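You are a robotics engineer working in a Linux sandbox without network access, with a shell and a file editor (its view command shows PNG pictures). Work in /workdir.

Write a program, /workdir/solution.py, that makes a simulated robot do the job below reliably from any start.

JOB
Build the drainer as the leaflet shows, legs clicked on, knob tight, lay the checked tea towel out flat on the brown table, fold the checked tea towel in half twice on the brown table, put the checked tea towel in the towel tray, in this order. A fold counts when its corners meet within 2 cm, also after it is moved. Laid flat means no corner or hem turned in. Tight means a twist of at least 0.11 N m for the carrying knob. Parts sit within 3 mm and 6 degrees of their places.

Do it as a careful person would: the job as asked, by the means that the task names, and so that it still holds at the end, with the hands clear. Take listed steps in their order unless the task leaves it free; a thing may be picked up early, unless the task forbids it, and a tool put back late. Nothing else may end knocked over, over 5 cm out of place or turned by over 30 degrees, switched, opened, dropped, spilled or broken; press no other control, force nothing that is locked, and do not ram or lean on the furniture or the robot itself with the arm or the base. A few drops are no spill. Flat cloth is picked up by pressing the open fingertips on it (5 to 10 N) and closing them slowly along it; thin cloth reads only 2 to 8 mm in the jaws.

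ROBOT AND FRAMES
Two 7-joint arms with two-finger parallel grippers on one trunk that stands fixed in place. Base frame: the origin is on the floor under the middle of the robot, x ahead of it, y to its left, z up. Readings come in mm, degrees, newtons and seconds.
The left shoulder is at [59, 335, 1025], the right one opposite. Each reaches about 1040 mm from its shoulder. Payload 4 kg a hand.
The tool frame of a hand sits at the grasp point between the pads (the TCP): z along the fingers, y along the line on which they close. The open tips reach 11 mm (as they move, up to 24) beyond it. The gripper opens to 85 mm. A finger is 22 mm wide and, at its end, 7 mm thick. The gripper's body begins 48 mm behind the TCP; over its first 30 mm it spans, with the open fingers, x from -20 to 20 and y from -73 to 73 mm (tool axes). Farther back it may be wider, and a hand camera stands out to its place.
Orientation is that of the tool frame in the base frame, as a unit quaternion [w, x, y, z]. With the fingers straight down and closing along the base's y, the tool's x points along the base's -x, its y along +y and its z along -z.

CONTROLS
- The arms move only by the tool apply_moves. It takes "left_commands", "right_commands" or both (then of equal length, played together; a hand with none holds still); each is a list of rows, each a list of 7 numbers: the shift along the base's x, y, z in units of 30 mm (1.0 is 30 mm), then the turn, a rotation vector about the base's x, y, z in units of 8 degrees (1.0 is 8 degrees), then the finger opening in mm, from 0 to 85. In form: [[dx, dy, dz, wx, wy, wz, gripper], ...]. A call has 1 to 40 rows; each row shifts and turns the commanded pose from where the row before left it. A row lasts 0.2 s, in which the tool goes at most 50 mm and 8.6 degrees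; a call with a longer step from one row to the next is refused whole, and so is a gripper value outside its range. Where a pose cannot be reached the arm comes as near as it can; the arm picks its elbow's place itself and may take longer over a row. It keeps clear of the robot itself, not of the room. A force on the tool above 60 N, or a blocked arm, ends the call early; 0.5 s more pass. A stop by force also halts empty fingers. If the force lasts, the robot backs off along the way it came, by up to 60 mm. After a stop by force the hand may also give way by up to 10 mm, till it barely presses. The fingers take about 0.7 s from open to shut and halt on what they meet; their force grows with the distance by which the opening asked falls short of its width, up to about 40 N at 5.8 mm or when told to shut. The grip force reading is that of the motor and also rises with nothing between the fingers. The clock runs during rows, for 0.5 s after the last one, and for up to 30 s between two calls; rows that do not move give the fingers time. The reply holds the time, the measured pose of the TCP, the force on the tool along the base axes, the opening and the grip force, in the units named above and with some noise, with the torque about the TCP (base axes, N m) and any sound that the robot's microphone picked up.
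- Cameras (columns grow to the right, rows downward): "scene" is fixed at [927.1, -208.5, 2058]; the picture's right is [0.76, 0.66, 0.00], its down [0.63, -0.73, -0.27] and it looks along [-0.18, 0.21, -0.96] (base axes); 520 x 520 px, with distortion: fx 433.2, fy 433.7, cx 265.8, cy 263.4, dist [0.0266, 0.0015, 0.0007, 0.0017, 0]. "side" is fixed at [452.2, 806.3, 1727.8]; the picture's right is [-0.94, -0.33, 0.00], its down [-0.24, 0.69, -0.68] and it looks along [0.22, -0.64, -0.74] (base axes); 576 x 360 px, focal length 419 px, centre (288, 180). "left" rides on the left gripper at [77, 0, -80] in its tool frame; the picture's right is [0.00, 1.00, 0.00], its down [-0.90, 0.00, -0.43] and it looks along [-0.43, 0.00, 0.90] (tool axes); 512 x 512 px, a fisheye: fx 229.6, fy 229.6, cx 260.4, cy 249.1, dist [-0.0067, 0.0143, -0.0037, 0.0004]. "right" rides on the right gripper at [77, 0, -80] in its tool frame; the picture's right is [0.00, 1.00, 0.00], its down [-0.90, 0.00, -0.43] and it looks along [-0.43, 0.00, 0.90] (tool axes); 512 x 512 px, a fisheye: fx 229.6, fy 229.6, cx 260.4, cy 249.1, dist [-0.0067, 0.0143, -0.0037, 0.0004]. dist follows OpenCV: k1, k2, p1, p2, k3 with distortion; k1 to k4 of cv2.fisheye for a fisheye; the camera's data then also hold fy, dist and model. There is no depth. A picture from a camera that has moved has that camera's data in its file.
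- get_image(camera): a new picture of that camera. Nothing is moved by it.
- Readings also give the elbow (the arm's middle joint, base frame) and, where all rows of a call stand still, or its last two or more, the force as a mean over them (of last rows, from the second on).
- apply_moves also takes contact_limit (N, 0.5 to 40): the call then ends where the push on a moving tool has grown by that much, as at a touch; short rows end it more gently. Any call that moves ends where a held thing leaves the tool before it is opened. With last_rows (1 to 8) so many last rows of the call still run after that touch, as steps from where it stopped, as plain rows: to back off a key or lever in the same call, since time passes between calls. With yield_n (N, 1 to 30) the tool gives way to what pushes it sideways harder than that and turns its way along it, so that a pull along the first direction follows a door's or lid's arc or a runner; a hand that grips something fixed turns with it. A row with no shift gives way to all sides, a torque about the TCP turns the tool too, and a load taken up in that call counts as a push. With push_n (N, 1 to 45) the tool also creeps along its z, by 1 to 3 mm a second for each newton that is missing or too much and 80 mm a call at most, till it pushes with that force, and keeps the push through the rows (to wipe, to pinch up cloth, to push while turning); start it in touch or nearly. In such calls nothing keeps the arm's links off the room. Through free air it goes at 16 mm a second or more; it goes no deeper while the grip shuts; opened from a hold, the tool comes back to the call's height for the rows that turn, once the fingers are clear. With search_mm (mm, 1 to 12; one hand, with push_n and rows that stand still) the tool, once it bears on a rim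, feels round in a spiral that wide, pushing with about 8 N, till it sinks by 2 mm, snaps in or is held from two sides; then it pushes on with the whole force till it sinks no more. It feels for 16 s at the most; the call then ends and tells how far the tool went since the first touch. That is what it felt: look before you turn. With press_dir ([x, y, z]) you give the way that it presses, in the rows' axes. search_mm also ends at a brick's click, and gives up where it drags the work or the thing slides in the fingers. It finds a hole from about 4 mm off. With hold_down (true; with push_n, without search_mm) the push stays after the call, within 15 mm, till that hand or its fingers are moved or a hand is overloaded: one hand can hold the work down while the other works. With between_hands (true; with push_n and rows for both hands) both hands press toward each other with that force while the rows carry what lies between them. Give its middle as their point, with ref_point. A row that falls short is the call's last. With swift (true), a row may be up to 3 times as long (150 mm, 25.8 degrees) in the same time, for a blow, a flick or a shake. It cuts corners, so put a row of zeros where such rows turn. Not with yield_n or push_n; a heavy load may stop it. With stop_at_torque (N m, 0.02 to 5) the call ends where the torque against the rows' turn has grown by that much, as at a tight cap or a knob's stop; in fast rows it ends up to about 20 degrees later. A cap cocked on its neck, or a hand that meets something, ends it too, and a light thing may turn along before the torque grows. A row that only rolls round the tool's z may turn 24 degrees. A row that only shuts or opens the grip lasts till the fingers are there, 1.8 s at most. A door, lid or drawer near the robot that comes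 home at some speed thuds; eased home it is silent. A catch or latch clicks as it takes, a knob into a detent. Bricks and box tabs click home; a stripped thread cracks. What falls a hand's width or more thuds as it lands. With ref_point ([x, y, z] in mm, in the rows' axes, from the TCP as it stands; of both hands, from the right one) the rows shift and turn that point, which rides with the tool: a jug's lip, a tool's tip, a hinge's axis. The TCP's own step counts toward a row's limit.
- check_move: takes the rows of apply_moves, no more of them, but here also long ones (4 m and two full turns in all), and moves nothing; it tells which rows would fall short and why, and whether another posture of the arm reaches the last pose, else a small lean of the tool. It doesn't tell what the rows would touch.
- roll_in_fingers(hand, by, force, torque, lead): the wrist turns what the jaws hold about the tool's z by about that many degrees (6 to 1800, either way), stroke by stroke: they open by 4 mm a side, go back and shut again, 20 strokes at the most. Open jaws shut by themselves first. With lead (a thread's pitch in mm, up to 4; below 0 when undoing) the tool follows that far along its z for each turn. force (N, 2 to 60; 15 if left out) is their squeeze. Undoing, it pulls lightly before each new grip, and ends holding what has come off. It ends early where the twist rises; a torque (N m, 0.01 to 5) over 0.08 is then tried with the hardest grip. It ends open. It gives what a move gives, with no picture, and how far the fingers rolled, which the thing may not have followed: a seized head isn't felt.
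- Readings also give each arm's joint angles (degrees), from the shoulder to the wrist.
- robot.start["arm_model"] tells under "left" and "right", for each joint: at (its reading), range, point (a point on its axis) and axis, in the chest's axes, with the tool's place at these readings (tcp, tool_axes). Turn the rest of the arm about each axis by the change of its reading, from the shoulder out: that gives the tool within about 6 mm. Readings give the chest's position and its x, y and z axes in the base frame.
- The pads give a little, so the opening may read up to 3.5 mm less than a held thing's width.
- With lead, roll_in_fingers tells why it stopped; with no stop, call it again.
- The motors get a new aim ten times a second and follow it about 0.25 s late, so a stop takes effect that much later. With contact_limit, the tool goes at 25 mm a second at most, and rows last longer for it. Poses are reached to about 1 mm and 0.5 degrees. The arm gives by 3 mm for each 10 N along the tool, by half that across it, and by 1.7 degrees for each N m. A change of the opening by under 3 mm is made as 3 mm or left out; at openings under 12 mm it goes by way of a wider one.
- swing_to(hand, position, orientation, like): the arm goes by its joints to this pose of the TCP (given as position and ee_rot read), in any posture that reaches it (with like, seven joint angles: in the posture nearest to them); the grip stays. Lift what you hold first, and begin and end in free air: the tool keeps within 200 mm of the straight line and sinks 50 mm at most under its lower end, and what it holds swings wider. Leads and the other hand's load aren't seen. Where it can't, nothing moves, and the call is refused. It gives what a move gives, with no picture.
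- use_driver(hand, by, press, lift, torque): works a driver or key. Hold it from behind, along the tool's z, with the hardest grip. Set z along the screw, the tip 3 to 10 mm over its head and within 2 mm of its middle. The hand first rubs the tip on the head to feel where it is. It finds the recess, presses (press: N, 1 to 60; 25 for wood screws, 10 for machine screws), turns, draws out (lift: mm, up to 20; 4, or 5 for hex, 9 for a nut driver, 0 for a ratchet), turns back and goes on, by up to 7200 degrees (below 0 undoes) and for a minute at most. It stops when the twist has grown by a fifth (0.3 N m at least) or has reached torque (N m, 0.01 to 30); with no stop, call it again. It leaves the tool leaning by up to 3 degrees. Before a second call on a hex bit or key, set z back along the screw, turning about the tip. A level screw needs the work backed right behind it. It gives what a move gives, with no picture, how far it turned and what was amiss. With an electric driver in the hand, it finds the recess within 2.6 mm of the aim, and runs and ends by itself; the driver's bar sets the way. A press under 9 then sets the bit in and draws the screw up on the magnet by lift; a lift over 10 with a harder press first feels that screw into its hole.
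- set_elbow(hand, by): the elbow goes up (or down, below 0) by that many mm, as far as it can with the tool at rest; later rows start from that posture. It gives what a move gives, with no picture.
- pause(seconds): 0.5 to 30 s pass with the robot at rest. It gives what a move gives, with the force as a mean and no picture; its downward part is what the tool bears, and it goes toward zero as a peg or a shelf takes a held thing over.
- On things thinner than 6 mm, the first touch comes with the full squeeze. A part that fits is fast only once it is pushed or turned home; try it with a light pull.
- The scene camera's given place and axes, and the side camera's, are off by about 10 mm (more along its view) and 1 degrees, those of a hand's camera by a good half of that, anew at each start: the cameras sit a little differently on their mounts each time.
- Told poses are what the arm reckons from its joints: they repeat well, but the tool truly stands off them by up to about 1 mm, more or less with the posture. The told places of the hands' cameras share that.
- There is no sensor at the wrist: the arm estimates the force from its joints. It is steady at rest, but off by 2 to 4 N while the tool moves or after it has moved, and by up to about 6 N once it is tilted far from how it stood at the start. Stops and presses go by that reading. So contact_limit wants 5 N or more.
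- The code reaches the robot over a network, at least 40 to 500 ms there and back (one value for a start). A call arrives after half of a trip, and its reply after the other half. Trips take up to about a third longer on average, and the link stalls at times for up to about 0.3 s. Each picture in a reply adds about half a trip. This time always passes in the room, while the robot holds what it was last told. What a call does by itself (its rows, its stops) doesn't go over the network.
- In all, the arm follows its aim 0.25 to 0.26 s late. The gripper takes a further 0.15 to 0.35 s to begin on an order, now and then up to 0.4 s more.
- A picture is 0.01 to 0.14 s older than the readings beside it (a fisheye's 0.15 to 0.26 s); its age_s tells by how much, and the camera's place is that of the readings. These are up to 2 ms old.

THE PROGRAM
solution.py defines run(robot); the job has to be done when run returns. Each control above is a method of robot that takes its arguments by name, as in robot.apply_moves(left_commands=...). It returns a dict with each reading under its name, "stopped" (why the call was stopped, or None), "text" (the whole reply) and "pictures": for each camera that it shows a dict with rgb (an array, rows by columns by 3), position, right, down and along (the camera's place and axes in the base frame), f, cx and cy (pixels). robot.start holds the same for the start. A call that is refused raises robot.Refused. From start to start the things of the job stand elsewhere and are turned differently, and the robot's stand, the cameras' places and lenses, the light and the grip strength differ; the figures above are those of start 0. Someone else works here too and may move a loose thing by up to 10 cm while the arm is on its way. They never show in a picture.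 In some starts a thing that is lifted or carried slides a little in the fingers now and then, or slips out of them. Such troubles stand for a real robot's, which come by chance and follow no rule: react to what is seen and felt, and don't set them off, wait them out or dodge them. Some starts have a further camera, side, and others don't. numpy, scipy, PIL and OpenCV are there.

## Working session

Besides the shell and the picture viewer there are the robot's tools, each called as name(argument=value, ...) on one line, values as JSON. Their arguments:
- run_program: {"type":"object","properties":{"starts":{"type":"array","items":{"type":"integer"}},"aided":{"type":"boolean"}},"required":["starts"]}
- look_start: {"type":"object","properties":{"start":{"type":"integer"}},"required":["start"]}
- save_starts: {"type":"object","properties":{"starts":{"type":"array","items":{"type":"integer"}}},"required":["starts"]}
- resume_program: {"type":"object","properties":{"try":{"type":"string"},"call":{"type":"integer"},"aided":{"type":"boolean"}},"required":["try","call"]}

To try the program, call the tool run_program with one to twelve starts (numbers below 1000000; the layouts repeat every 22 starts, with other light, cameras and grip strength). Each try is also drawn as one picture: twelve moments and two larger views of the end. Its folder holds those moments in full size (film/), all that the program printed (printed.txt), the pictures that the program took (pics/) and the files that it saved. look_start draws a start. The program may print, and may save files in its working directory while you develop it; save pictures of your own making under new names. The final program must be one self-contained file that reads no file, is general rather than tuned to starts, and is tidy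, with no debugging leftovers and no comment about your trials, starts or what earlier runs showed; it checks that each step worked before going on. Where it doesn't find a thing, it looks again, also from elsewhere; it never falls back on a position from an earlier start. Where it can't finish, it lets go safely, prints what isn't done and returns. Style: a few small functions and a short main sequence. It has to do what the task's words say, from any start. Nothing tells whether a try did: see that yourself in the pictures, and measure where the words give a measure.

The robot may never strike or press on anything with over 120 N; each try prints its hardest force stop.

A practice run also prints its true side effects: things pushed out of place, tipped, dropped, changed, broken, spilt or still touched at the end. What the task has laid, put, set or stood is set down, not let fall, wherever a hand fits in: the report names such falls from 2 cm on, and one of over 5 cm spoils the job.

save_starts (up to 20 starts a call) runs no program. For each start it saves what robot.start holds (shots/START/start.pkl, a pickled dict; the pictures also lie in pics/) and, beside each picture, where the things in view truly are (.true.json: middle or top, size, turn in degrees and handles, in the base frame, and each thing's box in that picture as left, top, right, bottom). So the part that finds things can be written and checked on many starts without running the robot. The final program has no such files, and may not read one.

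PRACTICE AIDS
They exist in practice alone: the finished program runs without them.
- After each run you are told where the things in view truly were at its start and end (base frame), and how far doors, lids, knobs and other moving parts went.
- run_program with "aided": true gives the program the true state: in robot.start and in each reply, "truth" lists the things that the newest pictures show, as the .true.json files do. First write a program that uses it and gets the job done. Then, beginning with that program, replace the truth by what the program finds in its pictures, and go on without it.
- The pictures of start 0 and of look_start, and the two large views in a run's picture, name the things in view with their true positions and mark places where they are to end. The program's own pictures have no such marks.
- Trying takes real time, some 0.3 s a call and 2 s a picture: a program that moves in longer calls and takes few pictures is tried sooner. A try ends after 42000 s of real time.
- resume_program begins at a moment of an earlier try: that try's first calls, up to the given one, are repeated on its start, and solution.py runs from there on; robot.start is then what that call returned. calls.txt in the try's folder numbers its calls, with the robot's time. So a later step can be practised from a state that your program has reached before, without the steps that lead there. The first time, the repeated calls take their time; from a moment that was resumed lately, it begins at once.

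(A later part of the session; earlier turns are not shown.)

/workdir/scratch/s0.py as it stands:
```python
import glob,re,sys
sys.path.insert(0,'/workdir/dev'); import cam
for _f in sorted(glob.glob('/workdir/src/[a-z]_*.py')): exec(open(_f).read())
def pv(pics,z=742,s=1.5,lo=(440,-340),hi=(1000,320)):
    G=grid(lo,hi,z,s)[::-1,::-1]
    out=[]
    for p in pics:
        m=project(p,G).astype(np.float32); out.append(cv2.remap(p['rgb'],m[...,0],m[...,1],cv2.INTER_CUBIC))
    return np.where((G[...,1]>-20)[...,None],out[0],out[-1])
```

```bash
cd /workdir; cat src/a_head.py src/b_motion.py src/f_cloth.py | head -c 29000
```

```text
from collections import namedtuple
from contextlib import suppress
from itertools import product

import cv2
import numpy as np
from scipy import ndimage, optimize
from scipy.spatial.transform import Rotation

HANDS = ("left", "right")
SIDE = {"left": 1, "right": -1}
SHOULDER = {hand: np.array([59.0, 335.0 * SIDE[hand], 1025.0]) for hand in HANDS}
FINGERS_DOWN = Rotation.from_quat([0, 1, 0, 0])
DOWN = [0, 0, -1]
TIP = 24.0            # from the TCP to the shut fingertips
HAND_LENGTH = 333.5   # from the wrist to the shut fingertips
REACH = 710.0         # from the shoulder to the wrist
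WRIST_DOWN = [15, 22, 20, 90, -10, 68, 0]   # joint angles of two postures with the elbow up
WRIST_BACK = [-5, 25, 0, 112, 100, -60, 5]
TABLE = 740.0
OVER_CUPS = TABLE + 110
OVER_KNOB = TABLE + 175


class Unfinished(Exception):
    """A step cannot be done."""


class Missing(Unfinished):
    """A part is not to be found, neither standing nor fallen."""


class Lost(Exception):
    """A part is not where it should be: it has left the fingers, or none is standing."""


# ---------------------------------------------------------------- motion
# A pose holds the place of the shut fingertips, the hand's yaw, and its lean:
# a level vector that points where the fingers point, as long as the angle.

def unit(degrees):
    return np.array([np.cos(np.radians(degrees)), np.sin(np.radians(degrees))])


def bearing(v):
    return np.degrees(np.arctan2(v[1], v[0]))


def wrap(degrees, period=360.0):
    return (degrees + period / 2) % period - period / 2


def leaning(lean):
    return Rotation.from_rotvec([lean[1], -lean[0], 0], degrees=True)


def turn_of(pose):
    return leaning(pose[4:6]) * Rotation.from_euler("z", pose[3], degrees=True) * FINGERS_DOWN


def posed(tip, turn, rough_yaw):
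    """The pose with this turn; its yaw is the one within half a turn of `rough_yaw`."""
    along = turn.apply([0, 0, 1])
    lean = unit(bearing(along)) * np.degrees(np.arccos(np.clip(-along[2], -1, 1)))
    yaw = bearing((leaning(lean).inv() * turn).apply([-1, 0, 0]))
    return np.array([*tip, rough_yaw + wrap(yaw - rough_yaw), *lean])


def tip_loss(width):
    """How much shorter the fingers are at this opening."""
    return np.interp(width, [16, 34, 52, 85], [0, 1, 3.7, 13])


def shifted(pose, x=0.0, y=0.0, z=0.0):
    return pose + np.array([x, y, z, 0, 0, 0])


def raised(pose, z):
    return shifted(pose, z=max(0.0, z - pose[2]))


def wrist_of(pose):
    return pose[:3] - turn_of(pose).apply([0, 0, HAND_LENGTH])


def reach_needed(hand, pose):
    return np.linalg.norm(wrist_of(pose) - SHOULDER[hand])


def in_reach(hand, pose, towards=None):
    """The pose, leaning on `towards` (or away from the shoulder) as far as it takes to reach it."""
    way = np.r_[0, 0, 0, 0, unit(bearing(pose[:2] - SHOULDER[hand][:2]) if towards is None else towards)]
    while reach_needed(hand, pose) > REACH and np.linalg.norm(pose[4:]) < 80:
        pose = pose + way
    return pose


def pose_of(hand, xy, z, heading=0.0, lean=(0.0, 0.0), towards=None):
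    """A pose in reach with the hand's camera on the side of `heading`."""
    return in_reach(hand, np.array([xy[0], xy[1], z, heading + 180 * SIDE[hand], *lean], float), towards)


class Arms:
    """Plays paths of poses on the two arms and keeps the newest readings."""

    def __init__(self, robot):
        self.robot = robot
        self.carried = None   # the width of the part in the left hand
        self.opening = {h: float(np.clip(robot.start[h + "_width"], 0, 85)) for h in HANDS}
        self.aim = {h: np.zeros(6) for h in HANDS}
        self.mount = {h: np.zeros(6) for h in HANDS}
        self.take_afresh(robot.start)

    def pose(self, hand):
        w, x, y, z = self.reply[hand + "_ee_rot"]
        turn = Rotation.from_quat([x, y, z, w])
        return posed(self.reply[hand + "_position"] + turn.apply([0, 0, TIP]), turn, self.aim[hand][3])

    def width(self, hand):
        return self.reply[hand + "_width"]

    def heard(self, sound):
        return any(line.startswith("heard") and sound in line for line in self.reply["text"].splitlines())

    def take(self, reply, exact=False):
        """Note a reply. After a plain move the aim is only nudged towards the noisy reading."""
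        self.reply = reply
        for hand in HANDS:
            error = self.pose(hand) - self.aim[hand]
            self.aim[hand] += error * (0.3 if exact and np.abs(error).max() < 2.5 else 1.0)

    def take_afresh(self, reply):
        """Note a reply after any turn of the hands, both pointing down; the joints tell which way round they are wound."""
        for hand in HANDS:
            forearm = np.array(reply[hand + "_position"][:2]) - reply[hand + "_elbow"][:2]
            self.aim[hand][3] = bearing(forearm) + SIDE[hand] * (180 - reply[hand + "_joint angles"][6])
        self.take(reply)

    def row(self, hand, pose, opening):
        before, after = turn_of(self.aim[hand]), turn_of(pose)
        shift = pose[:3] - self.aim[hand][:3] - after.apply([0, 0, TIP]) + before.apply([0, 0, TIP])
        turn = (after * before.inv()).as_rotvec(degrees=True)
        self.aim[hand], self.opening[hand] = np.array(pose, float), opening
        shift, turn = shift / max(1, np.linalg.norm(shift) / 49), turn / max(1, np.linalg.norm(turn) / 8.5)
        return [*map(float, shift / 30), *map(float, turn / 8), float(opening)]

    def play(self, tracks, **options):
        """Play one pose and opening per row for each hand; False if that was cut short."""
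        for first in range(0, len(next(iter(tracks.values()))), 40):
            yaws = {hand: self.aim[hand][3] for hand in tracks}
            commands = {hand + "_commands": [self.row(hand, *step) for step in track[first:first + 40]]
                        for hand, track in tracks.items()}
            reply = self.robot.apply_moves(**commands, **options)
            for hand in tracks if reply["stopped"] else ():
                self.aim[hand][3] = (self.aim[hand][3] + yaws[hand]) / 2
            self.take(reply, exact=not reply["stopped"] and "push_n" not in options)
            if self.carried and abs(self.width("left") - self.carried) > 4:
                self.carried = None
                raise Lost
            if reply["stopped"] or "out of reach" in reply["text"]:
                return False
        return True

    def move(self, paths, opening=None, step=45.0, turn=8.0, **options):
        """Move each hand in `paths` through its poses, the hands keeping pace with each other."""
        paths = {h: [self.aim[h], *np.atleast_2d(p)] for h, p in paths.items()}
        tracks = {h: [] for h in paths}
        for k in range(1, len(next(iter(paths.values())))):
            spans = [p[k] - p[k - 1] for p in paths.values()]
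            rows = max(max(np.linalg.norm(s[:3]) / step, np.linalg.norm(s[3:]) / turn) for s in spans)
            shares = np.linspace(0, 1, max(1, int(np.ceil(rows))) + 1)[1:]
            for (hand, path), span in zip(paths.items(), spans):
                width = self.opening[hand] if opening is None else opening
                tracks[hand] += [(path[k - 1] + s * span, width) for s in shares]
        return self.play(tracks, **options)

    def swing(self, hand, pose, posture):
        """Go to a pose in free air: by the joints, to the posture nearest to the given one, or else straight."""
        turn = turn_of(pose)
        try:
            reply = self.robot.swing_to(hand=hand, position=(pose[:3] - turn.apply([0, 0, TIP])).tolist(),
                                        orientation=np.roll(turn.as_quat(), 1).tolist(), like=posture)
        except self.robot.Refused:
            self.move({hand: pose})
        else:
            self.aim[hand] = pose.copy()
            self.take(reply)

    def lift_elbow(self, hand):
        self.take(self.robot.set_elbow(hand=hand, by=300), exact=True)

    def fingers(self, hands, openings, **options):
        """Stand still while the fingers go through these openings, one per row."""
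        return self.play({h: [(self.aim[h].copy(), w) for w in openings] for h in hands}, **options)

    def picture(self, hand):
        self.robot.pause(seconds=0.5)
        pic = remounted(self.robot.get_image(camera=hand)["pictures"][hand], self.mount[hand])
        return dict(pic, **tints(pic))


# ---------------------------------------------------------------- seeing the towel
# A cover marks the spots of the table's plan that the towel lies on.

TOWEL = np.array([512.0, 369.0])
PACKET = np.array([251.0, 184.0])
SHARP = 0.348      # the most bluntness of a corner that lies flat
HALF_SPAN = 66.0   # from the middle of the folded towel's end to each hand that holds it
LAY_AWAY = [(-45, 410, 10), (-45, 300, 10), (0, 210, 10), (220, 70, 15), (345, 20, 24), (378, 8, 24)]   # for carry_between
LAY_NEAR = [(400, 430, 55), (380, 380, 52), (360, 340, 48), (100, 90, 25), (5, 14, 20)]
DRAG_NEAR = [(400, 430, 55), (380, 380, 52), (300, 340, 42), (100, 130, 25), (5, 35, 15), (-65, 10, 0)]
LANDING = [(93, 105, 58), (43, 58, 62)]   # for carry_end
PLAN = grid((440, -600), (1100, 600), TABLE, 2)
SPOTS = PLAN[..., :2]
TABLE_EDGE = Slab("table's edge", "wood", lambda eye: pieces(np.linspace((0, 150, 0), (0, -150, 0), 21)), *[None] * 4)
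Layout = namedtuple("Layout", "edge lane free tray drainer")


def lay_of_the_land(arms, drainer):
    """The table's near edge, the middle of the lane between tray and drainer, where a hand has room, and those two."""
    park(arms, "left")
    tray = calibrate(arms, "right", TRAY)
    right = placed(tray, [(x, TRAY.size[1] / 2, 0) for x in np.array([-0.5, 0.5]) * TRAY.size[0]])[:, 1].max()
    left = placed(drainer, np.array(PEGS) * 82 / 68)[:, 1].min()
    lane = min((left + right) / 2, right + 300)
    for y in (0, -60, 60):
        arms.move({"right": view_pose("right", lane + y)})
        edge, share = fit(arms.picture("right"), TABLE_EDGE, [500, lane + y, TABLE, 0, 0, 0], [0], (14, 5, 2))
        if share > 0.4:
            free = beside(drainer, PLAN, 68) & (np.abs(outside(tray, PLAN)) > 30)
            return Layout(edge[0], lane, free & (SPOTS[..., 0] > edge[0] + 12) & (SPOTS[..., 0] < 895), tray, drainer)
    raise Unfinished("the table's edge is not to be found")


def outside(tray, points):
    """How far points lie outside the tray's rim."""
    return (np.abs((points - tray[:3]) @ stance(tray))[..., :2] - np.divide(TRAY.size, 2)).max(-1)


def view_pose(hand, y, x=555.0):
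    return pose_of(hand, (x, y), TABLE + 256, 0, (10, 0))


def overhead(arms, hand):
    return in_reach(hand, raised(arms.aim[hand], OVER_KNOB + 10))


def park_pose(hand):
    return view_pose(hand, 400 * SIDE[hand], 520)


def ready_pose(hand):
    return end_grip(hand, (530, 0, 0), 0, 260, 50, 130)


def park(arms, hand):
    """Take a hand out of the way, its wrist bent down."""
    if arms.reply[hand + "_joint angles"][5] < -20:
        arms.move({hand: [raised(arms.aim[hand], TABLE + 220), ready_pose(hand)]}, 85)
        arms.lift_elbow(hand)
        arms.swing(hand, park_pose(hand), WRIST_DOWN)
    arms.move({hand: [overhead(arms, hand), park_pose(hand)]}, 85)


def cover_seen(arms, hands, y, height):
    """The towel's cover as the first hand sees it left of `y`, and the last one right of it."""
    pics = [arms.picture(hand) for hand in hands]
    red, white = (np.where(SPOTS[..., 1] > y, *(sample(p, p[tint], PLAN + [0, 0, height]) for p in (pics[0], pics[-1]))) > least
                  for tint, least in (("red", 0.3), ("white", 0.45)))
    body = cv2.morphologyEx(cv2.morphologyEx(np.uint8(red), cv2.MORPH_OPEN, disc(1)), cv2.MORPH_CLOSE, disc(7))
    body = cv2.morphologyEx(body | white & cv2.dilate(body, disc(4)), cv2.MORPH_CLOSE, disc(3))
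    labels = ndimage.label(ndimage.binary_fill_holes(body))[0]
    return labels == 1 + np.bincount(labels.ravel(), minlength=2)[1:].argmax()


def survey(arms, views, height=2):
    """The towel's cover; `views` gives the y from which each hand looks."""
    for x in (555, 680, 500):
        arms.move({h: [overhead(arms, h), view_pose(h, y, x)] for h, y in views.items()}, 85)
        cover = cover_seen(arms, views, np.mean(list(views.values())), height)
        if cover.sum() > 1500:
            return cover
    raise Unfinished("the towel is not to be found")


def survey_lane(arms, layout):
    return survey(arms, {hand: layout.lane + 150 * SIDE[hand] for hand in HANDS})


def heading_of(cover):
    """The bearing across the cover's longer side."""
    _, sides, angle = cv2.minAreaRect(SPOTS[cover].astype(np.float32))
    return wrap(angle + 90 * (sides[0] > sides[1]), 180)


def corners_of(cover, heading):
    """Far left, near left, near right and far right, as seen along `heading`."""
    points = SPOTS[cover]
    return np.array([points[np.argmax(points @ unit(heading + turn))] for turn in (45, 135, -135, -45)])


def share_of(cover, size):
    return 4 * cover.sum() / np.prod(size)


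def bluntness(cover, corners):
    """The largest share of a disc round one of these corners that the towel covers: about 0.3 if none is turned in."""
    return max(cover[np.linalg.norm(SPOTS - corner, axis=-1) < 28].mean() for corner in corners)


def is_rectangle(cover, size, slack):
    """Whether the cover is a full rectangle with sides within `slack` of this size."""
    corners = corners_of(cover, heading_of(cover))
    excess = np.linalg.norm(corners - np.roll(corners, 1, axis=0), axis=1) - np.tile(size, 2)
    return np.abs(excess).max() < slack and share_of(cover, size) > 1 - slack / size[1]


def is_flat(cover, leniency):
    """Whether the towel shows its whole size, with sharp corners."""
    corners = corners_of(cover, heading_of(cover))
    return is_rectangle(cover, TOWEL, 13 + leniency / 3) and bluntness(cover, corners) < SHARP + leniency / 600


def is_far_hem_flat(cover):
    corners = corners_of(cover, heading_of(cover))[[0, 3]]
    return np.linalg.norm(np.subtract(*corners)) > TOWEL[0] - 10 and bluntness(cover, corners) < SHARP


# ---------------------------------------------------------------- handling cloth

def on_table(hand, xy, heading, lean=0.0):
    """The pose, leaning no more than it has to, in which the shut fingertips touch the table."""
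    towards = heading + 180 * (unit(heading) @ (xy - SHOULDER[hand][:2]) < 0)
    pose = pose_of(hand, xy, TABLE, heading, lean * unit(towards), towards)
    return shifted(pose, z=11 * np.sin(np.radians(np.linalg.norm(pose[4:]))))


def touch_down(arms, poses, opening):
    poses = {hand: shifted(pose, z=3 - tip_loss(opening)) for hand, pose in poses.items()}
    arms.move({h: [raised(arms.aim[h], TABLE + 60), shifted(p, z=70), shifted(p, z=22)] for h, p in poses.items()}, opening)
    arms.move(poses, step=5, contact_limit=8)


def lift(arms, hands, height=70):
    arms.move({hand: [shifted(arms.aim[hand], z=15), shifted(arms.aim[hand], z=height)] for hand in hands}, step=30)


def let_go(arms, hands, opening):
    arms.fingers(hands, [opening])
    lift(arms, hands)


def gripping(arms):
    return [hand for hand in HANDS if arms.opening[hand] == 0 and arms.width(hand) > 0.25]


def tighten(arms, hands=HANDS, **options):
    """Fingers that have halted on the cloth with little force are told anew to shut."""
    for _ in range(2):
        slack = [h for h in gripping(arms) if h in hands and arms.width(h) > 2.6 and arms.reply[h + "_finger_force"] < 14]
        if slack:
            arms.fingers(slack, [3.2, 0], **options)


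def gather(arms, poses, opening):
    """Press the open fingertips on the cloth, shut them slowly along it and lift a little."""
    touch_down(arms, poses, opening)
    closing = np.linspace(opening, 0, 4 + int(opening / 12))
    arms.fingers(poses, [opening] * 2 + [*closing, 0], push_n=8, press_dir=DOWN)
    tighten(arms, poses, push_n=8, press_dir=DOWN)
    arms.move({hand: shifted(arms.aim[hand], z=20) for hand in poses}, step=10)
    tighten(arms)


def stroke(arms, ways, opening):
    """Open the fingers with their tips pressed on the cloth, which draws it flat, while each hand goes its level way."""
    def pose(hand, width):
        longer = turn_of(arms.aim[hand]).apply([0, 0, tip_loss(width)])
        return shifted(arms.aim[hand], *longer + np.r_[ways[hand], 0] * width / opening)

    arms.fingers(ways, [0] * 2, push_n=7, press_dir=DOWN)
    widths = [*np.linspace(0, opening, 2 + opening // 10)[1:], opening]
    arms.play({hand: [(pose(hand, width), width) for width in widths] for hand in ways}, push_n=7, press_dir=DOWN)
    lift(arms, ways)


def put_back(arms, hands, opening):
    """Let go of cloth that has only just been lifted, and undo the gathering."""
    if hands:
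        arms.move({hand: shifted(arms.aim[hand], z=-17) for hand in hands})
        stroke(arms, dict.fromkeys(hands, (0, 0)), opening)


def pinch(arms, poses, middle, opening):
    """Take hold of one layer with each hand, or let go with all. A hand that misses or takes a wad tries again,
    wider and nearer the middle."""
    hands = list(poses)
    for width, thickest in ((opening, 3.0), (opening + 8, 4.2), (opening + 16, 30)):
        gather(arms, poses, width)
        poses = {hand: in_reach(hand, shifted(pose, *6 * unit(bearing(middle - pose[:2]))), bearing(pose[4:]))
                 for hand, pose in poses.items() if not 1.3 < arms.width(hand) < thickest}
        if not poses:
            return True
        put_back(arms, poses, width)
    put_back(arms, [hand for hand in hands if hand not in poses], 40)
    return False


def press_and_slide(arms, paths, opening):
    """Move the cloth, with all its layers, under the fingertips; the paths have one pose per row."""
    touch_down(arms, {hand: path[0] for hand, path in paths.items()}, opening)
    arms.play({hand: [(arms.aim[hand] + pose - path[0], opening) for pose in [path[0]] * 2 + [*path, path[-1]]]
               for hand, path in paths.items()}, push_n=10, press_dir=DOWN)
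    lift(arms, paths)


def string_out(arms, layout):
    """Put the towel back in the lane with whichever hand still has it."""
    holding = gripping(arms)
    if len(holding) == 2:
        arms.fingers(["left"], [40])
    for hand in holding[-1:]:
        park(arms, HANDS[hand == "left"])
        start = arms.aim[hand][0] - layout.edge, (arms.aim[hand][1] - layout.lane) * SIDE[hand], 400, 15
        way = [start, (start[0], -40, 400, 15), (290, -60, 400, 40), (250, 170, 15, 12)]
        arms.move({hand: [pose_of(hand, (layout.edge + x, layout.lane + y * SIDE[hand]), TABLE + z, 0, (lean, 0))
                          for x, y, z, lean in way]}, step=30)
        let_go(arms, [hand], 40)


def carry_between(arms, layout, headings, way, width):
    """Take the towel, `width` between the hands, along rows of x from the table's edge, height and lean."""
    paths = {h: [pose_of(h, (layout.edge + x, layout.lane + SIDE[h] * width / 2), TABLE + z, headings[h], (lean, 0))
                 for x, z, lean in way] for h in HANDS}
    arms.move(paths, step=30)
    tighten(arms)
    return len(gripping(arms)) == 2


def apart(arms):
    return np.linalg.norm(arms.aim["left"][:2] - arms.aim["right"][:2])


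def spread(arms, width, **options):
    arms.move({hand: shifted(arms.aim[hand], y=SIDE[hand] * (width - apart(arms)) / 2) for hand in HANDS}, **options)
    return apart(arms)


def stretch(arms, least):
    """Draw the hands apart until the cloth is taut, which a second pull confirms; gives the width to hold it at."""
    spread(arms, max(least, apart(arms) + 12), step=12)
    width = spread(arms, TOWEL[0], step=5, contact_limit=5)
    while width < TOWEL[0] - 100 and spread(arms, TOWEL[0], step=5, contact_limit=5) > width + 12:
        width = apart(arms)
    return width - 6


# ---------------------------------------------------------------- laying the towel out

def best_spot(hand, cover, layout, merit, heading, margin=11):
    """The spot of most merit where both fingertips, closing across `heading`, are well on the cloth."""
    depth, across = 2 * ndimage.distance_transform_edt(cover), 10 * unit(heading + 90)
    fits = np.minimum(*(ndimage.shift(depth, s * across, order=1) for s in (1, -1))) >= margin
    fits &= layout.free & (np.linalg.norm(SPOTS - SHOULDER[hand][:2], axis=-1) < 890)
    if not fits.any():
        raise Unfinished("the towel lies where it cannot be pinched")
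    return SPOTS[fits][np.argmax(merit[fits])]


def facing(hand, xy, wanted):
    """The heading nearest to the wanted one in which the hand reaches a spot without leaning far."""
    outward = bearing(xy - SHOULDER[hand][:2])
    return next((h for h in np.linspace(wanted, outward, 10) if -20 < on_table(hand, xy, h)[4:] @ unit(h) < 35), outward)


def take_hold(arms, layout, cover, poses, opening):
    """Pinch with both hands; where they would be in each other's way, one pinches first and leans aside."""
    middle, distance = SPOTS[cover].mean(0), np.linalg.norm(poses["left"][:2] - poses["right"][:2])
    if distance > 220:
        return pinch(arms, poses, middle, opening)
    first, second = HANDS if beside(layout.drainer, shifted(poses["left"], y=150), 50) else HANDS[::-1]
    park(arms, second)
    if not pinch(arms, {first: poses[first]}, middle, 32):
        return False
    arms.move({first: np.r_[shifted(arms.aim[first], y=SIDE[first] * max(10, 135 - distance))[:5], -35 * SIDE[first]]})
    return pinch(arms, {second: poses[second]}, middle, opening)


def open_heap(arms, layout, cover):
    """Take a heap by its left tip and by the hem at its middle, untwist what is between and lay it down."""
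    heading = heading_of(cover)
    along, depth = SPOTS @ unit(heading + 90), SPOTS @ unit(heading)
    middle = (along[cover].min() + along[cover].max()) / 2
    tip = best_spot("left", cover, layout, along - depth, heading - 15, 7)
    hem = best_spot("right", cover, layout, -depth - 3 * np.abs(along - middle), heading, 8)
    poses = {"left": on_table("left", tip + 4 * unit(heading), heading - 15, 20), "right": on_table("right", hem, heading + 45, 12)}
    if take_hold(arms, layout, cover, poses, 36):
        draw_over_table(arms, layout, {"left": 0, "right": 135}, LAY_NEAR, 320)


def lay_by_hem(arms, layout, cover, ahead, side):
    """Take the two corners that are far (side 1) or near (side -1) as seen along `ahead`, and lay the towel down."""
    poses, headings = {}, {}
    for hand in HANDS:
        merit = SPOTS @ (SIDE[hand] * unit(ahead + 90) + side * unit(ahead))
        heading = facing(hand, best_spot(hand, cover, layout, merit, ahead), ahead)
        spot = best_spot(hand, cover, layout, merit, heading) + 10 * unit(ahead) * (side < 0)
        poses[hand] = on_table(hand, spot, heading, 12)
        headings[hand] = heading - ahead
    course = LAY_AWAY if side > 0 else DRAG_NEAR if share_of(cover, TOWEL) > 0.85 else LAY_NEAR
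    if take_hold(arms, layout, cover, poses, 32):
        draw_over_table(arms, layout, headings, course, apart(arms))


def draw_over_table(arms, layout, headings, course, span):
    """Hang the towel up taut and lay it down, the held hem leading: away over the table's edge, or towards the robot."""
    away = course is LAY_AWAY
    arms.move({hand: shifted(arms.aim[hand], y=SIDE[hand] * 30 * (apart(arms) < 170), z=60) for hand in HANDS})
    if len(gripping(arms)) < 2:
        arms.move({hand: shifted(arms.aim[hand], z=-60) for hand in HANDS})
        return put_back(arms, HANDS, 40)
    if not carry_between(arms, layout, headings, [(140, 410, 20) if away else (260, 410, 35)], np.clip(span - 25, 185, 300)):
        return
    width = stretch(arms, span - 30)
    hang, *way = course
    if len(gripping(arms)) < 2 or not carry_between(arms, layout, headings, [hang], width):
        return
    arms.fingers(HANDS, [0] * 2)
    if carry_between(arms, layout, headings, way, width) and away:
        stroke(arms, {hand: (0, 20 * SIDE[hand]) for hand in HANDS}, 44)
    else:
        let_go(arms, HANDS, 30)


def iron(arms, cover):
    """Pin the towel inside each far corner with one finger, and stroke out over the corner with the other."""
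    ahead, poses, ways = heading_of(cover), {}, {}
    for hand, rough in zip(HANDS, corners_of(cover, ahead)[[0, 3]]):
        axes, heading = np.array([unit(ahead), unit(ahead + 90 * SIDE[hand])]), ahead - 40 * SIDE[hand]
        corner = (SPOTS[cover & (np.linalg.norm(SPOTS - rough, axis=-1) < 90)] @ axes.T).max(0) @ axes
        corner = np.clip(corner, (0, -np.inf), (890, np.inf))
        ways[hand] = 40 * unit(heading + 90 * SIDE[hand])
        poses[hand] = shifted(on_table(hand, corner - 0.75 * ways[hand] + 8 * unit(heading), heading), *-ways[hand])
    touch_down(arms, poses, 0.0)
    stroke(arms, ways, 80)


def fetch(arms, layout, cover):
    """Pinch, with the nearer hand, a towel that has come to lie outside the lane."""
    middle = SPOTS[cover].mean(0)
    hand = HANDS[int(middle[1] < layout.lane)]
    heading = bearing(middle - SHOULDER[hand][:2])
    spot = best_spot(hand, cover, layout, -np.linalg.norm(SPOTS - middle, axis=-1), heading)
    park(arms, HANDS[hand == "left"])
    pinch(arms, {hand: shifted(on_table(hand, spot, heading), z=5)}, middle, 40)


def lies_crosswise(cover):
    """Whether the towel's longer side clearly runs away from the robot."""
    deep, wide = (np.ptp(SPOTS[cover] @ unit(wrap(heading_of(cover), 90) + turn)) for turn in (0, 90))
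    return deep > min(1.25 * wide, max(wide, TOWEL[1] + 20))


def next_step(cover, steps):
    """What a towel needs after these steps: to be ironed, or laid by its far or near hem, or turned by a side hem.
    Laying it by the far hem draws the near corners flat; a far corner that ironing does not open has to come near."""
    laid_out = steps[-1] in ("far", "iron")
    if lies_crosswise(cover):
        return "side"
    if laid_out and is_rectangle(cover, TOWEL, 40):
        if is_far_hem_flat(cover) and steps[-3:] != ["far"] * 3:
            return "far"
        return "side" if steps[-1] == "iron" else "iron"
    if laid_out and len(steps) > 6 and "side" not in steps[-6:]:
        return "side"
    return "near" if laid_out or steps[-1] == "fetch" else "far"


def lay_flat(arms, layout, heaped):
    """Work on the towel, step by step, until it is flat; gives its cover."""
    steps = ["far"]
    for attempt in range(20):
        cover = survey_lane(arms, layout)
        heading = heading_of(cover)
        if is_flat(cover, attempt) and abs(heading) < 30 and SPOTS[cover][:, 0].min() > layout.edge - 8:
            return cover
        heaped = heaped and attempt < 3 and abs(heading) < 45 and share_of(cover, TOWEL) < 0.24
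        stray = np.mean(layout.free[cover] & (outside(layout.tray, PLAN[cover]) > 0)) < 0.55
        steps.append("fetch" if stray else "open" if heaped else next_step(cover, steps))
        if stray:
            fetch(arms, layout, cover)
        elif heaped:
            open_heap(arms, layout, cover)
        elif steps[-1] == "iron":
            iron(arms, cover)
        elif lies_crosswise(cover):
            lay_by_hem(arms, layout, cover, wrap(heading + 20, 180) - 20, -1)
        else:
            turn, side = {"far": (0, 1), "near": (0, -1), "side": (-90, -1)}[steps[-1]]
            lay_by_hem(arms, layout, cover, wrap(heading, 90) + turn, side)
        string_out(arms, layout)
    raise Unfinished("the towel does not come to lie flat")


# ---------------------------------------------------------------- folding the towel

def off_middle(arms, hand, inward):
    """How much more of the towel lies to one side of a hand that has pinched its end than to the other."""
    offsets = SPOTS[cover_seen(arms, [hand], 0, 2)] - arms.aim[hand][:2]
    aside = offsets[np.abs(offsets @ unit(inward) - 35) < 12] @ unit(inward + 90)
    return abs(aside.max(initial=0) + aside.min(initial=0))


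def fold_lengthwise(arms, layout, cover):
    """Lift the flat towel by the ends of its long middle line and draw it back over the table's edge."""
    far_left, near_left, near_right, far_right = corners_of(cover, heading_of(cover))
    ends = {"left": (far_left + near_left) / 2, "right": (far_right + near_right) / 2}
    middle = (ends["left"] + ends["right"]) / 2
    inward = {hand: bearing(middle - end) for hand, end in ends.items()}
    poses = {hand: on_table(hand, ends[hand] + 13 * unit(inward[hand]), inward[hand]) for hand in HANDS}
    way = [(180, 110, 0), (120, 220, 0), (-40, 220, 0), (-40, 90, 0), (20, 45, 0), (190, 20, 0), (205, 10, 0)]
    if not pinch(arms, poses, middle, 36):
        return
    if max(off_middle(arms, hand, inward[hand]) for hand in HANDS) > 13:
        put_back(arms, HANDS, 40)
    elif carry_between(arms, layout, {hand: -90 * SIDE[hand] for hand in HANDS}, way, apart(arms)):
        let_go(arms, HANDS, 16)
    string_out(arms, layout)


def turn_strip(arms, layout, cover):
    """Swing the strip a quarter round under the shut fingertips, so that its left end comes near th
```

```bash
cd /workdir; sed -n 290,565p src/f_cloth.py; cat src/z_main.py
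```

```text
def open_heap(arms, layout, cover):
    """Take a heap by its left tip and by the hem at its middle, untwist what is between and lay it down."""
    heading = heading_of(cover)
    along, depth = SPOTS @ unit(heading + 90), SPOTS @ unit(heading)
    middle = (along[cover].min() + along[cover].max()) / 2
    tip = best_spot("left", cover, layout, along - depth, heading - 15, 7)
    hem = best_spot("right", cover, layout, -depth - 3 * np.abs(along - middle), heading, 8)
    poses = {"left": on_table("left", tip + 4 * unit(heading), heading - 15, 20), "right": on_table("right", hem, heading + 45, 12)}
    if take_hold(arms, layout, cover, poses, 36):
        draw_over_table(arms, layout, {"left": 0, "right": 135}, LAY_NEAR, 320)


def lay_by_hem(arms, layout, cover, ahead, side):
    """Take the two corners that are far (side 1) or near (side -1) as seen along `ahead`, and lay the towel down."""
    poses, headings = {}, {}
    for hand in HANDS:
        merit = SPOTS @ (SIDE[hand] * unit(ahead + 90) + side * unit(ahead))
        heading = facing(hand, best_spot(hand, cover, layout, merit, ahead), ahead)
        spot = best_spot(hand, cover, layout, merit, heading) + 10 * unit(ahead) * (side < 0)
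        poses[hand] = on_table(hand, spot, heading, 12)
        headings[hand] = heading - ahead
    course = LAY_AWAY if side > 0 else DRAG_NEAR if share_of(cover, TOWEL) > 0.85 else LAY_NEAR
    if take_hold(arms, layout, cover, poses, 32):
        draw_over_table(arms, layout, headings, course, apart(arms))


def draw_over_table(arms, layout, headings, course, span):
    """Hang the towel up taut and lay it down, the held hem leading: away over the table's edge, or towards the robot."""
    away = course is LAY_AWAY
    arms.move({hand: shifted(arms.aim[hand], y=SIDE[hand] * 30 * (apart(arms) < 170), z=60) for hand in HANDS})
    if len(gripping(arms)) < 2:
        arms.move({hand: shifted(arms.aim[hand], z=-60) for hand in HANDS})
        return put_back(arms, HANDS, 40)
    if not carry_between(arms, layout, headings, [(140, 410, 20) if away else (260, 410, 35)], np.clip(span - 25, 185, 300)):
        return
    width = stretch(arms, span - 30)
    hang, *way = course
    if len(gripping(arms)) < 2 or not carry_between(arms, layout, headings, [hang], width):
        return
    arms.fingers(HANDS, [0] * 2)
    if carry_between(arms, layout, headings, way, width) and away:
        stroke(arms, {hand: (0, 20 * SIDE[hand]) for hand in HANDS}, 44)
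    else:
        let_go(arms, HANDS, 30)


def iron(arms, cover):
    """Pin the towel inside each far corner with one finger, and stroke out over the corner with the other."""
    ahead, poses, ways = heading_of(cover), {}, {}
    for hand, rough in zip(HANDS, corners_of(cover, ahead)[[0, 3]]):
        axes, heading = np.array([unit(ahead), unit(ahead + 90 * SIDE[hand])]), ahead - 40 * SIDE[hand]
        corner = (SPOTS[cover & (np.linalg.norm(SPOTS - rough, axis=-1) < 90)] @ axes.T).max(0) @ axes
        corner = np.clip(corner, (0, -np.inf), (890, np.inf))
        ways[hand] = 40 * unit(heading + 90 * SIDE[hand])
        poses[hand] = shifted(on_table(hand, corner - 0.75 * ways[hand] + 8 * unit(heading), heading), *-ways[hand])
    touch_down(arms, poses, 0.0)
    stroke(arms, ways, 80)


def fetch(arms, layout, cover):
    """Pinch, with the nearer hand, a towel that has come to lie outside the lane."""
    middle = SPOTS[cover].mean(0)
    hand = HANDS[int(middle[1] < layout.lane)]
    heading = bearing(middle - SHOULDER[hand][:2])
    spot = best_spot(hand, cover, layout, -np.linalg.norm(SPOTS - middle, axis=-1), heading)
    park(arms, HANDS[hand == "left"])
    pinch(arms, {hand: shifted(on_table(hand, spot, heading), z=5)}, middle, 40)


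def lies_crosswise(cover):
    """Whether the towel's longer side clearly runs away from the robot."""
    deep, wide = (np.ptp(SPOTS[cover] @ unit(wrap(heading_of(cover), 90) + turn)) for turn in (0, 90))
    return deep > min(1.25 * wide, max(wide, TOWEL[1] + 20))


def next_step(cover, steps):
    """What a towel needs after these steps: to be ironed, or laid by its far or near hem, or turned by a side hem.
    Laying it by the far hem draws the near corners flat; a far corner that ironing does not open has to come near."""
    laid_out = steps[-1] in ("far", "iron")
    if lies_crosswise(cover):
        return "side"
    if laid_out and is_rectangle(cover, TOWEL, 40):
        if is_far_hem_flat(cover) and steps[-3:] != ["far"] * 3:
            return "far"
        return "side" if steps[-1] == "iron" else "iron"
    if laid_out and len(steps) > 6 and "side" not in steps[-6:]:
        return "side"
    return "near" if laid_out or steps[-1] == "fetch" else "far"


def lay_flat(arms, layout, heaped):
    """Work on the towel, step by step, until it is flat; gives its cover."""
    steps = ["far"]
    for attempt in range(20):
        cover = survey_lane(arms, layout)
        heading = heading_of(cover)
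        if is_flat(cover, attempt) and abs(heading) < 30 and SPOTS[cover][:, 0].min() > layout.edge - 8:
            return cover
        heaped = heaped and attempt < 3 and abs(heading) < 45 and share_of(cover, TOWEL) < 0.24
        stray = np.mean(layout.free[cover] & (outside(layout.tray, PLAN[cover]) > 0)) < 0.55
        steps.append("fetch" if stray else "open" if heaped else next_step(cover, steps))
        if stray:
            fetch(arms, layout, cover)
        elif heaped:
            open_heap(arms, layout, cover)
        elif steps[-1] == "iron":
            iron(arms, cover)
        elif lies_crosswise(cover):
            lay_by_hem(arms, layout, cover, wrap(heading + 20, 180) - 20, -1)
        else:
            turn, side = {"far": (0, 1), "near": (0, -1), "side": (-90, -1)}[steps[-1]]
            lay_by_hem(arms, layout, cover, wrap(heading, 90) + turn, side)
        string_out(arms, layout)
    raise Unfinished("the towel does not come to lie flat")


# ---------------------------------------------------------------- folding the towel

def off_middle(arms, hand, inward):
    """How much more of the towel lies to one side of a hand that has pinched its end than to the other."""
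    offsets = SPOTS[cover_seen(arms, [hand], 0, 2)] - arms.aim[hand][:2]
    aside = offsets[np.abs(offsets @ unit(inward) - 35) < 12] @ unit(inward + 90)
    return abs(aside.max(initial=0) + aside.min(initial=0))


def fold_lengthwise(arms, layout, cover):
    """Lift the flat towel by the ends of its long middle line and draw it back over the table's edge."""
    far_left, near_left, near_right, far_right = corners_of(cover, heading_of(cover))
    ends = {"left": (far_left + near_left) / 2, "right": (far_right + near_right) / 2}
    middle = (ends["left"] + ends["right"]) / 2
    inward = {hand: bearing(middle - end) for hand, end in ends.items()}
    poses = {hand: on_table(hand, ends[hand] + 13 * unit(inward[hand]), inward[hand]) for hand in HANDS}
    way = [(180, 110, 0), (120, 220, 0), (-40, 220, 0), (-40, 90, 0), (20, 45, 0), (190, 20, 0), (205, 10, 0)]
    if not pinch(arms, poses, middle, 36):
        return
    if max(off_middle(arms, hand, inward[hand]) for hand in HANDS) > 13:
        put_back(arms, HANDS, 40)
    elif carry_between(arms, layout, {hand: -90 * SIDE[hand] for hand in HANDS}, way, apart(arms)):
        let_go(arms, HANDS, 16)
    string_out(arms, layout)


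def turn_strip(arms, layout, cover):
    """Swing the strip a quarter round under the shut fingertips, so that its left end comes near the table's edge."""
    heading = heading_of(cover)
    start, goal = corners_of(cover, heading).mean(0), np.array([layout.edge + TOWEL[0] / 2 + 18, layout.lane - 30])

    def pose(hand, out, lean, towards, share):
        middle = start + (goal - start) * [np.sin(share * np.pi / 2), share ** 3]
        pose = pose_of(hand, middle + out * unit((heading - 90) * (1 - share)), TABLE, towards + 90 * share - 45,
                       lean * (0.3 + 0.7 * share) * unit(towards))
        return shifted(pose, z=13 * np.sin(np.radians(np.hypot(*pose[4:]))))

    press_and_slide(arms, {hand: [pose(hand, *role, share) for share in np.linspace(0, 1, 37)]
                           for hand, *role in (("left", -180, 25, -30), ("right", 165, 42, 20))}, 0.0)


def near_hem(cover):
    """The middle of a folded towel's near end, reckoned from its open right side, and the bearing across that end."""
    heading = wrap(heading_of(cover), 90)
    ahead, aside = (SPOTS[cover] @ unit(heading + turn) for turn in (0, 90))
    middle = np.percentile(aside[ahead < ahead.min() + 60], 3) + 0.47 * PACKET[1]
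    offsets = np.arange(-70, 71, 10)
    slope, end = np.polyfit(offsets, [ahead[np.abs(aside - middle - k) < 3].min(initial=ahead.min() + 40) for k in offsets], 1)
    return np.r_[end * unit(heading) + middle * unit(heading + 90), heading - np.degrees(slope)]


def jut_out(arms, layout, height):
    """Slide the folded towel until its near end juts squarely over the table's edge; gives that end."""
    park(arms, "left")
    aimed = False
    for _ in range(6):
        hem = near_hem(survey(arms, {"right": layout.lane - 50}, height))
        if aimed and hem[0] < layout.edge - 14:
            break
        aimed = hem[0] > layout.edge + 3 and abs(hem[2]) < 12
        goal, inside = (-28, 62) if aimed else (30, 200)
        goal = np.array([layout.edge + goal, np.clip(hem[1], layout.lane - 55, layout.lane - 5), 0])
        way = np.linspace(hem, goal, min(36, 4 + int(np.abs((hem - goal) * (1, 1, 2)).max() / 7)))
        press_and_slide(arms, {"right": [shifted(on_table("right", h[:2] + inside * unit(h[2]), h[2]), z=height) for h in way]}, 85)
    return hem


def end_grip(hand, line, ahead, z, pitch, half_span=HALF_SPAN):
    """The pose of a hand that comes from the side and behind, with its jaws on the two faces of a hem along this line."""
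    tip = placed(np.r_[line[:2], TABLE, line[2], 0, 0], [ahead, SIDE[hand] * half_span, z])
    turn = Rotation.from_euler("ZYZ", [line[2], pitch, -51 * SIDE[hand]], degrees=True)
    return posed(tip, turn * turn_of([0, 0, 0, 90 * SIDE[hand], 90, 0]), 70 * SIDE[hand])


def carry_end(arms, line, way, step=30):
    """Take the held end along rows of distance ahead of a line, height and pitch."""
    arms.move({hand: [end_grip(hand, line, *row) for row in way] for hand in HANDS}, step=step)
    tighten(arms)


def take_end(arms, layout, height):
    """Take the folded towel by both near corners, with all its layers, and lift them; gives the fingertips' line and the bite."""
    for _ in range(3):
        hem = jut_out(arms, layout, height)
        line = np.array([layout.edge - 6, hem[1], 0])
        way = [(15, 90, 40, HALF_SPAN + 66), (-6, -8, 15, HALF_SPAN + 60), (0, -8, 15)]
        for hand in HANDS:
            park(arms, hand)
            arms.swing(hand, ready_pose(hand), WRIST_BACK)
        arms.move({hand: [end_grip(hand, line, *row) for row in way] for hand in HANDS}, 70)
        arms.play({hand: [(end_grip(hand, line, 0, min(height, 34 - 0.6 * w), 15), w) for w in (60, 50, 40, 25, 10, 0, 0)]
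                   for hand in HANDS})
        tighten(arms)
        if len(gripping(arms)) == 2:
            carry_end(arms, line, [(2, 25, 25), (20, 110, 45), (20, 280, 50)])
            return line, np.clip(line - hem, (10, 0, -4), (25, 0, 4))
        arms.fingers(HANDS, [70])
        arms.move({hand: [end_grip(hand, line, *row) for row in way[::-1]] for hand in HANDS})
        park(arms, "right")
    raise Unfinished("the folded towel's end cannot be gripped")


def lay_end(arms, line, z):
    """Lay the held end down with the fingertips on a line, and let go; False if a hand had lost it."""
    carry_end(arms, line, [(0, z, 65)], 10)
    held = len(gripping(arms)) == 2
    let_go(arms, HANDS, 26)
    for hand in HANDS:
        park(arms, hand)
    return held


def fold_across(arms, layout):
    """Hang the strip up by one end, draw its lower half on to the table and lay the held end back on the other."""
    edge, bite = take_end(arms, layout, 4)
    carry_end(arms, edge, [(-40, 525, 50), (-40, 400, 50)])
    carry_end(arms, edge, [(5, 290, 55), (150, 250, 55), (370, 250, 55), (285, 250, 55), (175, 140, 57)], 25)
    cover = cover_seen(arms, HANDS[::-1], edge[1], 3) & (SPOTS[..., 0] < edge[0] + 130)
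    seen = cover.sum() > 500
    line = (near_hem(cover) if seen else edge + [50, 0, 0]) + bite
    for row in LANDING:
        for hand in HANDS:
            arms.lift_elbow(hand)
        carry_end(arms, line, [row], 15)
    return lay_end(arms, line, 15) and seen


def fold_twice(arms, layout, cover, slack):
    """Fold the flat towel in half twice; False if a fold does not come out even."""
    fold_lengthwise(arms, layout, cover)
    cover = survey_lane(arms, layout)
    if not is_rectangle(cover, TOWEL / [1, 2], slack):
        return False
    turn_strip(arms, layout, cover)
    return fold_across(arms, layout) and is_rectangle(survey(arms, {"right": layout.lane - 50}, 6), PACKET, slack)


# ---------------------------------------------------------------- putting the towel away

def put_in_tray(arms, layout, slack):
    """Hang the folded towel over the tray's far end and lay it in; False if it does not come to lie there."""
    tray = locate(arms, "right", TRAY, layout.tray, OVER_KNOB + 60, 45.0)
    line = np.r_[placed(tray, [14 - TOWEL[0] / 4, 0, 0])[:2], tray[3]] + take_end(arms, layout, 6)[1]
    carry_end(arms, line, [(103, 310, 25), (211, 300, 15)])
    carry_end(arms, line, [(208, 240, 15), (163, 180, 25), (33, 55, 62)], 20)
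    if not lay_end(arms, line, 26):
        return False
    tray = locate(arms, "right", TRAY, tray, OVER_KNOB + 60, 45.0)
    cover = survey(arms, {"right": tray[1]}, 10)
    return outside(tray, PLAN[cover]).max() < 5 and is_rectangle(cover, PACKET, slack)


def finish_towel(arms, drainer):
    layout = lay_of_the_land(arms, drainer)
    for attempt in range(4):
        cover = lay_flat(arms, layout, attempt == 0)
        slack = 15 + 2 * attempt
        if fold_twice(arms, layout, cover, slack) and put_in_tray(arms, layout, slack):
            return
    raise Unfinished("the towel does not come to lie evenly folded in the tray")


# ---------------------------------------------------------------- the job

def clear_hands(arms):
    """Set down what a hand still holds, open both and take them out of the way."""
    arms.carried = None
    for hand in HANDS:
        if arms.opening[hand] == 0 and arms.width(hand) > 0.25:
            pose = arms.aim[hand]
            arms.move({hand: np.r_[max(pose[0], 560), pose[1], TABLE + 10, pose[3:]]}, contact_limit=7)
            arms.fingers([hand], [min(85, arms.width(hand) + 16)])
        arms.move({hand: overhead(arms, hand)})
        park(arms, hand)


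def run(robot):
    arms = Arms(robot)
    to_do = ["build the drainer", "lay the towel flat, fold it twice and put it in the tray"]
    try:
        for hand in HANDS:
            arms.swing(hand, park_pose(hand), WRIST_DOWN)
        drainer = build_drainer(arms)
        to_do.pop(0)
        finish_towel(arms, drainer)
        to_do.pop(0)
    except (Unfinished, robot.Refused) as trouble:
        print(f"Stopped, as {trouble}. Not done: {'; '.join(to_do)}.")
    clear_hands(arms)
```

```bash
cd /workdir; cat dev/dtrace.py; cat scratch/t11.py | head -60; cat dev/fake.py | head -70
```

```text
for n in 'locate calibrate find_part find_stray recover set_aside pick_up put_on carry_over sink_in height_at click_leg_on try_plate recover_plate put_plate_on take_seated move_stray lay_plate_back reach_under_plate screw_knob_on'.split(): traced(n)
for n in 'fit_mount lying fallen best_grasp lower free_spot tilted_plate'.split(): valued(n)
_fit = fit
def fit(pic, thing, place, free, reaches):
    r = _fit(pic, thing, place, free, reaches)
    if reaches != (3, 2): log('= fit', thing, np.array(place, float), r, contrast(pic, thing, r[0][:3]) if isinstance(thing, Part) else '')
    return r
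_standing = standing
def standing(pic, z):
    r = _standing(pic, z); log('= standing', z, [(k, p[:2]) for k, p in r]); return r
def all_truth(A, tag):
    if 'truth' in A.robot.start:
        for t in A.robot.get_image(camera='scene')['truth']: log('ALL', tag, t['name'], np.array(t.get('centre', t.get('top', [0]))), t.get('tilt', ''), t.get('yaw', ''))
_recover, _recover_plate = recover, recover_plate
def recover(arms, part, drainer):
    all_truth(arms, 'lost'); r = _recover(arms, part, drainer); all_truth(arms, 'recovered'); return r
def recover_plate(arms, drainer, home):
    all_truth(arms, 'lost'); _recover_plate(arms, drainer, home); all_truth(arms, 'recovered')
import sys; sys.path.insert(0,'/workdir/dev')
exec(open('/workdir/scratch/s0.py').read())
from fake import Fake
import time
for base in ([598,336,756,8,0,0],[621,420,756,-8,0,0]):
    R=Fake(3); A=Arms(R)
    for h in HANDS: A.swing(h,park_pose(h),WRIST_DOWN)
    A.picture=lambda h:dict(position=np.zeros(3))
    base=np.array(base,float); home=np.array([815.,base[1]-20,746,-6,0,0])
    def locate(arms,hand,slab,last=None,z=OVER_KNOB,heading=-30.):
        p=(home if slab is PLATE else base).copy(); p[2]=slab.top; look(arms,hand,p[:2],z,heading); return p
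    calibrate=lambda a,h,s:locate(a,h,s)
    rng=np.random.default_rng(1); S=dict(miss=2,seat=1)
    def find_part(arms,part,drainer):
        if part is KNOB and S['miss']: S['miss']-=0; raise Lost
        p=np.r_[rng.uniform(530,700),rng.uniform(-100,200),TABLE,0,0,0]; look(arms,'left',p[:2])
        return p,obstacles_round(part,p,[(CUP,np.r_[620,p[1]+90,TABLE,0,0,0])],drainer)
    def find_stray(arms,part,drainer):
        if part is KNOB and drainer.slab is BASE and S['miss']:
            S['miss']=0; p=on_side(KNOB,drainer.place,748,40); return p,obstacles_round(part,p,[],drainer)
        if part is RING and drainer.slab is not BASE:
            p=np.r_[drainer.spot((0,0,78)),0,0,0]; return p,obstacles_round(part,p,[],drainer)
    fit=lambda pic,thing,place,*a:(np.array(place,float),1)
    def contrast(pic,part,spot):
        if spot[2]==TABLE: return 1
        if part is CUP and S['seat']: S['seat']=0; return 1
        return 0
    def clasp(arms,part,give=0): arms.fingers(['left'],[0]); return True
    T=iter([np.r_[base[:2],818,base[3],0.5,0],None]*3); tilted_plate=lambda *a:next(T)
    height_at=lambda *a:0
    R.roll_in_fingers=lambda **k:dict(R.st,stopped='torque')
    for n in 'put_on take_seated recover recover_plate reach_under_plate lay_plate_back put_plate_on'.split():
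        if not hasattr(globals()[n],'w'):
            def mk(f,n):
                def g(*a):
                    r=f(*a); print(n,[x.name for x in a if isinstance(x,Part)],r,np.int32(a[0].aim['left'])); return r
                g.w=1; return g
            globals()[n]=mk(globals()[n],n)
    t=time.process_time(); print(build_drainer(A),R.st['time'],time.process_time()-t)
"""kinematic stand-in robot (pseudo-inverse IK like the real one) to catch errors before a real run"""
import pickle, json, numpy as np, copy, kin
from scipy.spatial.transform import Rotation as Rot
def segdist(a,b,c,d):
    s=np.linspace(0,1,12)[:,None]; return np.linalg.norm((a+(b-a)*s)[:,None]-(c+(d-c)*s)[None],axis=2).min()
class Fake:
    class Refused(Exception): pass
    def __init__(s,n,q=None,verbose=False):
        s.start=pickle.load(open(f'/workdir/shots/{n}/start.pkl','rb')); s.start['truth']=json.load(open(f'/workdir/shots/{n}/pics/000_scene.true.json'))['things']
        s.st={k:v for k,v in s.start.items() if k!='pictures'}; s.st['pictures']={}; s.verbose=verbose
        s.q={h:np.array(q[h] if q else s.start[h+'_joint angles'],float) for h in ('left','right')}; s.read(); s.start.update({k:v for k,v in s.st.items() if k!='pictures'}); s.n=0
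    def read(s):
        for h,q in s.q.items():
            p,T,J,P=kin.fk(h,q); r=Rot.from_matrix(T).as_quat()
            s.st.update({h+'_position':list(p),h+'_ee_rot':[r[3],*r[:3]],h+'_joint angles':list(q),h+'_elbow':list(P[3]),h+'_finger_force':35})
    def apply_moves(s,**k):
        st=s.st=copy.deepcopy(s.st); m=3 if k.get('swift') else 1; s.n+=1
        hs=[h for h in s.q if k.get(h+'_commands')]; n=len(k[hs[0]+'_commands']); assert n<=40
        goal={h:kin.fk(h,s.q[h])[:2] for h in hs}; note={}
        def worst(key,v): note[key]=max(note.get(key,-1e9),round(float(v)))
        for i in range(n):
            for h in hs:
                r=np.array(k[h+'_commands'][i]); w=r[3:6]*8; p,T=goal[h]
                pure=np.linalg.norm(r[:3])<1e-6 and np.linalg.norm(np.cross(w,T[:,2]))<0.3
                assert np.linalg.norm(r[:3])*30<=50*m and np.linalg.norm(w)<=max(8.6*m,24*pure) and 0<=r[6]<=85,(h,r)
                q0=s.q[h]
                for _ in range(2):
                    p=p+r[:3]*15; T=Rot.from_rotvec(w/2,degrees=True).as_matrix()@T; s.q[h]=kin.step(h,s.q[h],p,T,n=2)
                goal[h]=p,T; tcp,R,J,P=kin.fk(h,s.q[h]); e=np.linalg.norm(tcp-p); d=np.linalg.norm(P[5]-P[1]); q=s.q[h]
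                if e>2: worst(h+' MISS',e)
                if d>722: worst(h+' far',d)
                for j in np.flatnonzero((q<kin.LO+6)|(q>kin.HI-6)): worst(h+' lim%d'%(j+1),abs(q[j]))
                if np.abs(q-q0).max()>25: worst(h+' fast',np.abs(q-q0).max())
                if h=='left' and P[3][1]>600: worst('left ELBOW y',P[3][1])
                for t in np.linspace(0,1,6):
                    x=P[3]+(P[5]-P[3])*t
                    if x[0]>450 and x[2]<830 or h=='left' and x[0]>470 and x[1]>190 and x[2]<960: worst(h+' LOW',-x[2])
                st[h+'_width']=max(r[6],2)
            L,R=(kin.fk(h,s.q[h]) for h in s.q); d=min(segdist(a,b,c,e) for a,b in ((L[3][3],L[3][5]),(L[3][5],L[3][6])) for c,e in ((R[3][3],R[3][5]),(R[3][5],R[3][6])))
            if d<170: worst('ARMS',-d)
        s.read(); st['time']+=n*.2+.8; st['text']=''; st['stopped']=None
        if note or s.verbose: print('#%d'%s.n,*(f"{h[0]} {np.int32(st[h+'_position']).tolist()} q{np.int32(s.q[h]).tolist()} e{np.int32(st[h+'_elbow']).tolist()}".replace(', ',',') for h in hs),note or '')
        return st
    def pause(s,**k): s.st['time']+=1; return s.st
    def get_image(s,camera): return dict(pictures={camera:s.start['pictures'].get(camera)},truth=[],stopped=None,text='')
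    def set_elbow(s,hand,by):
        q=s.q[hand]; p,T,J,P=kin.fk(hand,q); z1=P[3][2]+by
        for _ in range(200):
            P=kin.fk(hand,q); v=np.linalg.svd(P[2])[2][-1]; z=P[3][3][2]
            best=min((kin.step(hand,q+sg*v*2,p,T,n=2) for sg in (1,-1)),key=lambda x:abs(kin.fk(hand,x)[3][3][2]-z1))
            if abs(kin.fk(hand,best)[3][3][2]-z1)>=abs(z-z1)-.02: break
            q=best
        s.q[hand]=q; s.st=copy.deepcopy(s.st); s.read(); s.st['text']=''; s.st['stopped']=None
        if s.verbose: print('elbow',hand,np.int32(q),np.int32(s.st[hand+'_elbow']))
        return s.st
    def swing_to(s,hand,position,orientation,like):
        T=Rot.from_quat(np.roll(orientation,-1)).as_matrix(); p=np.array(position); q=np.array(like,float)
        for i in range(80):
            F=kin.fk(hand,q); e=np.r_[(p-F[0])/1000,Rot.from_matrix(T@F[1].T).as_rotvec()]; J=F[2]; Ji=J.T@np.linalg.inv(J@J.T+1e-4*np.eye(6))
            d=np.degrees(Ji@e)+(i<70)*.3*(np.eye(7)-np.linalg.pinv(J)@J)@(like-q); q=np.clip(q+d/max(1,np.abs(d).max()/15),kin.LO,kin.HI)
        path=np.array([kin.fk(hand,s.q[hand]+(q-s.q[hand])*t)[0] for t in np.linspace(0,1,21)]); dev=np.linalg.norm(np.cross(path-path[0],(p-path[0])/np.linalg.norm(p-path[0])),axis=1).max()
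        s.q[hand]=q; s.st=copy.deepcopy(s.st); s.read(); s.st['text']=''; s.st['stopped']=None; s.st['time']+=3
        if s.verbose or dev>190: print('swing',hand,np.int32(q),np.int32(s.st[hand+'_elbow']),'off line',int(dev),'sink',int(min(path[0,2],p[2])-path[:,2].min()))
        return s.st
```

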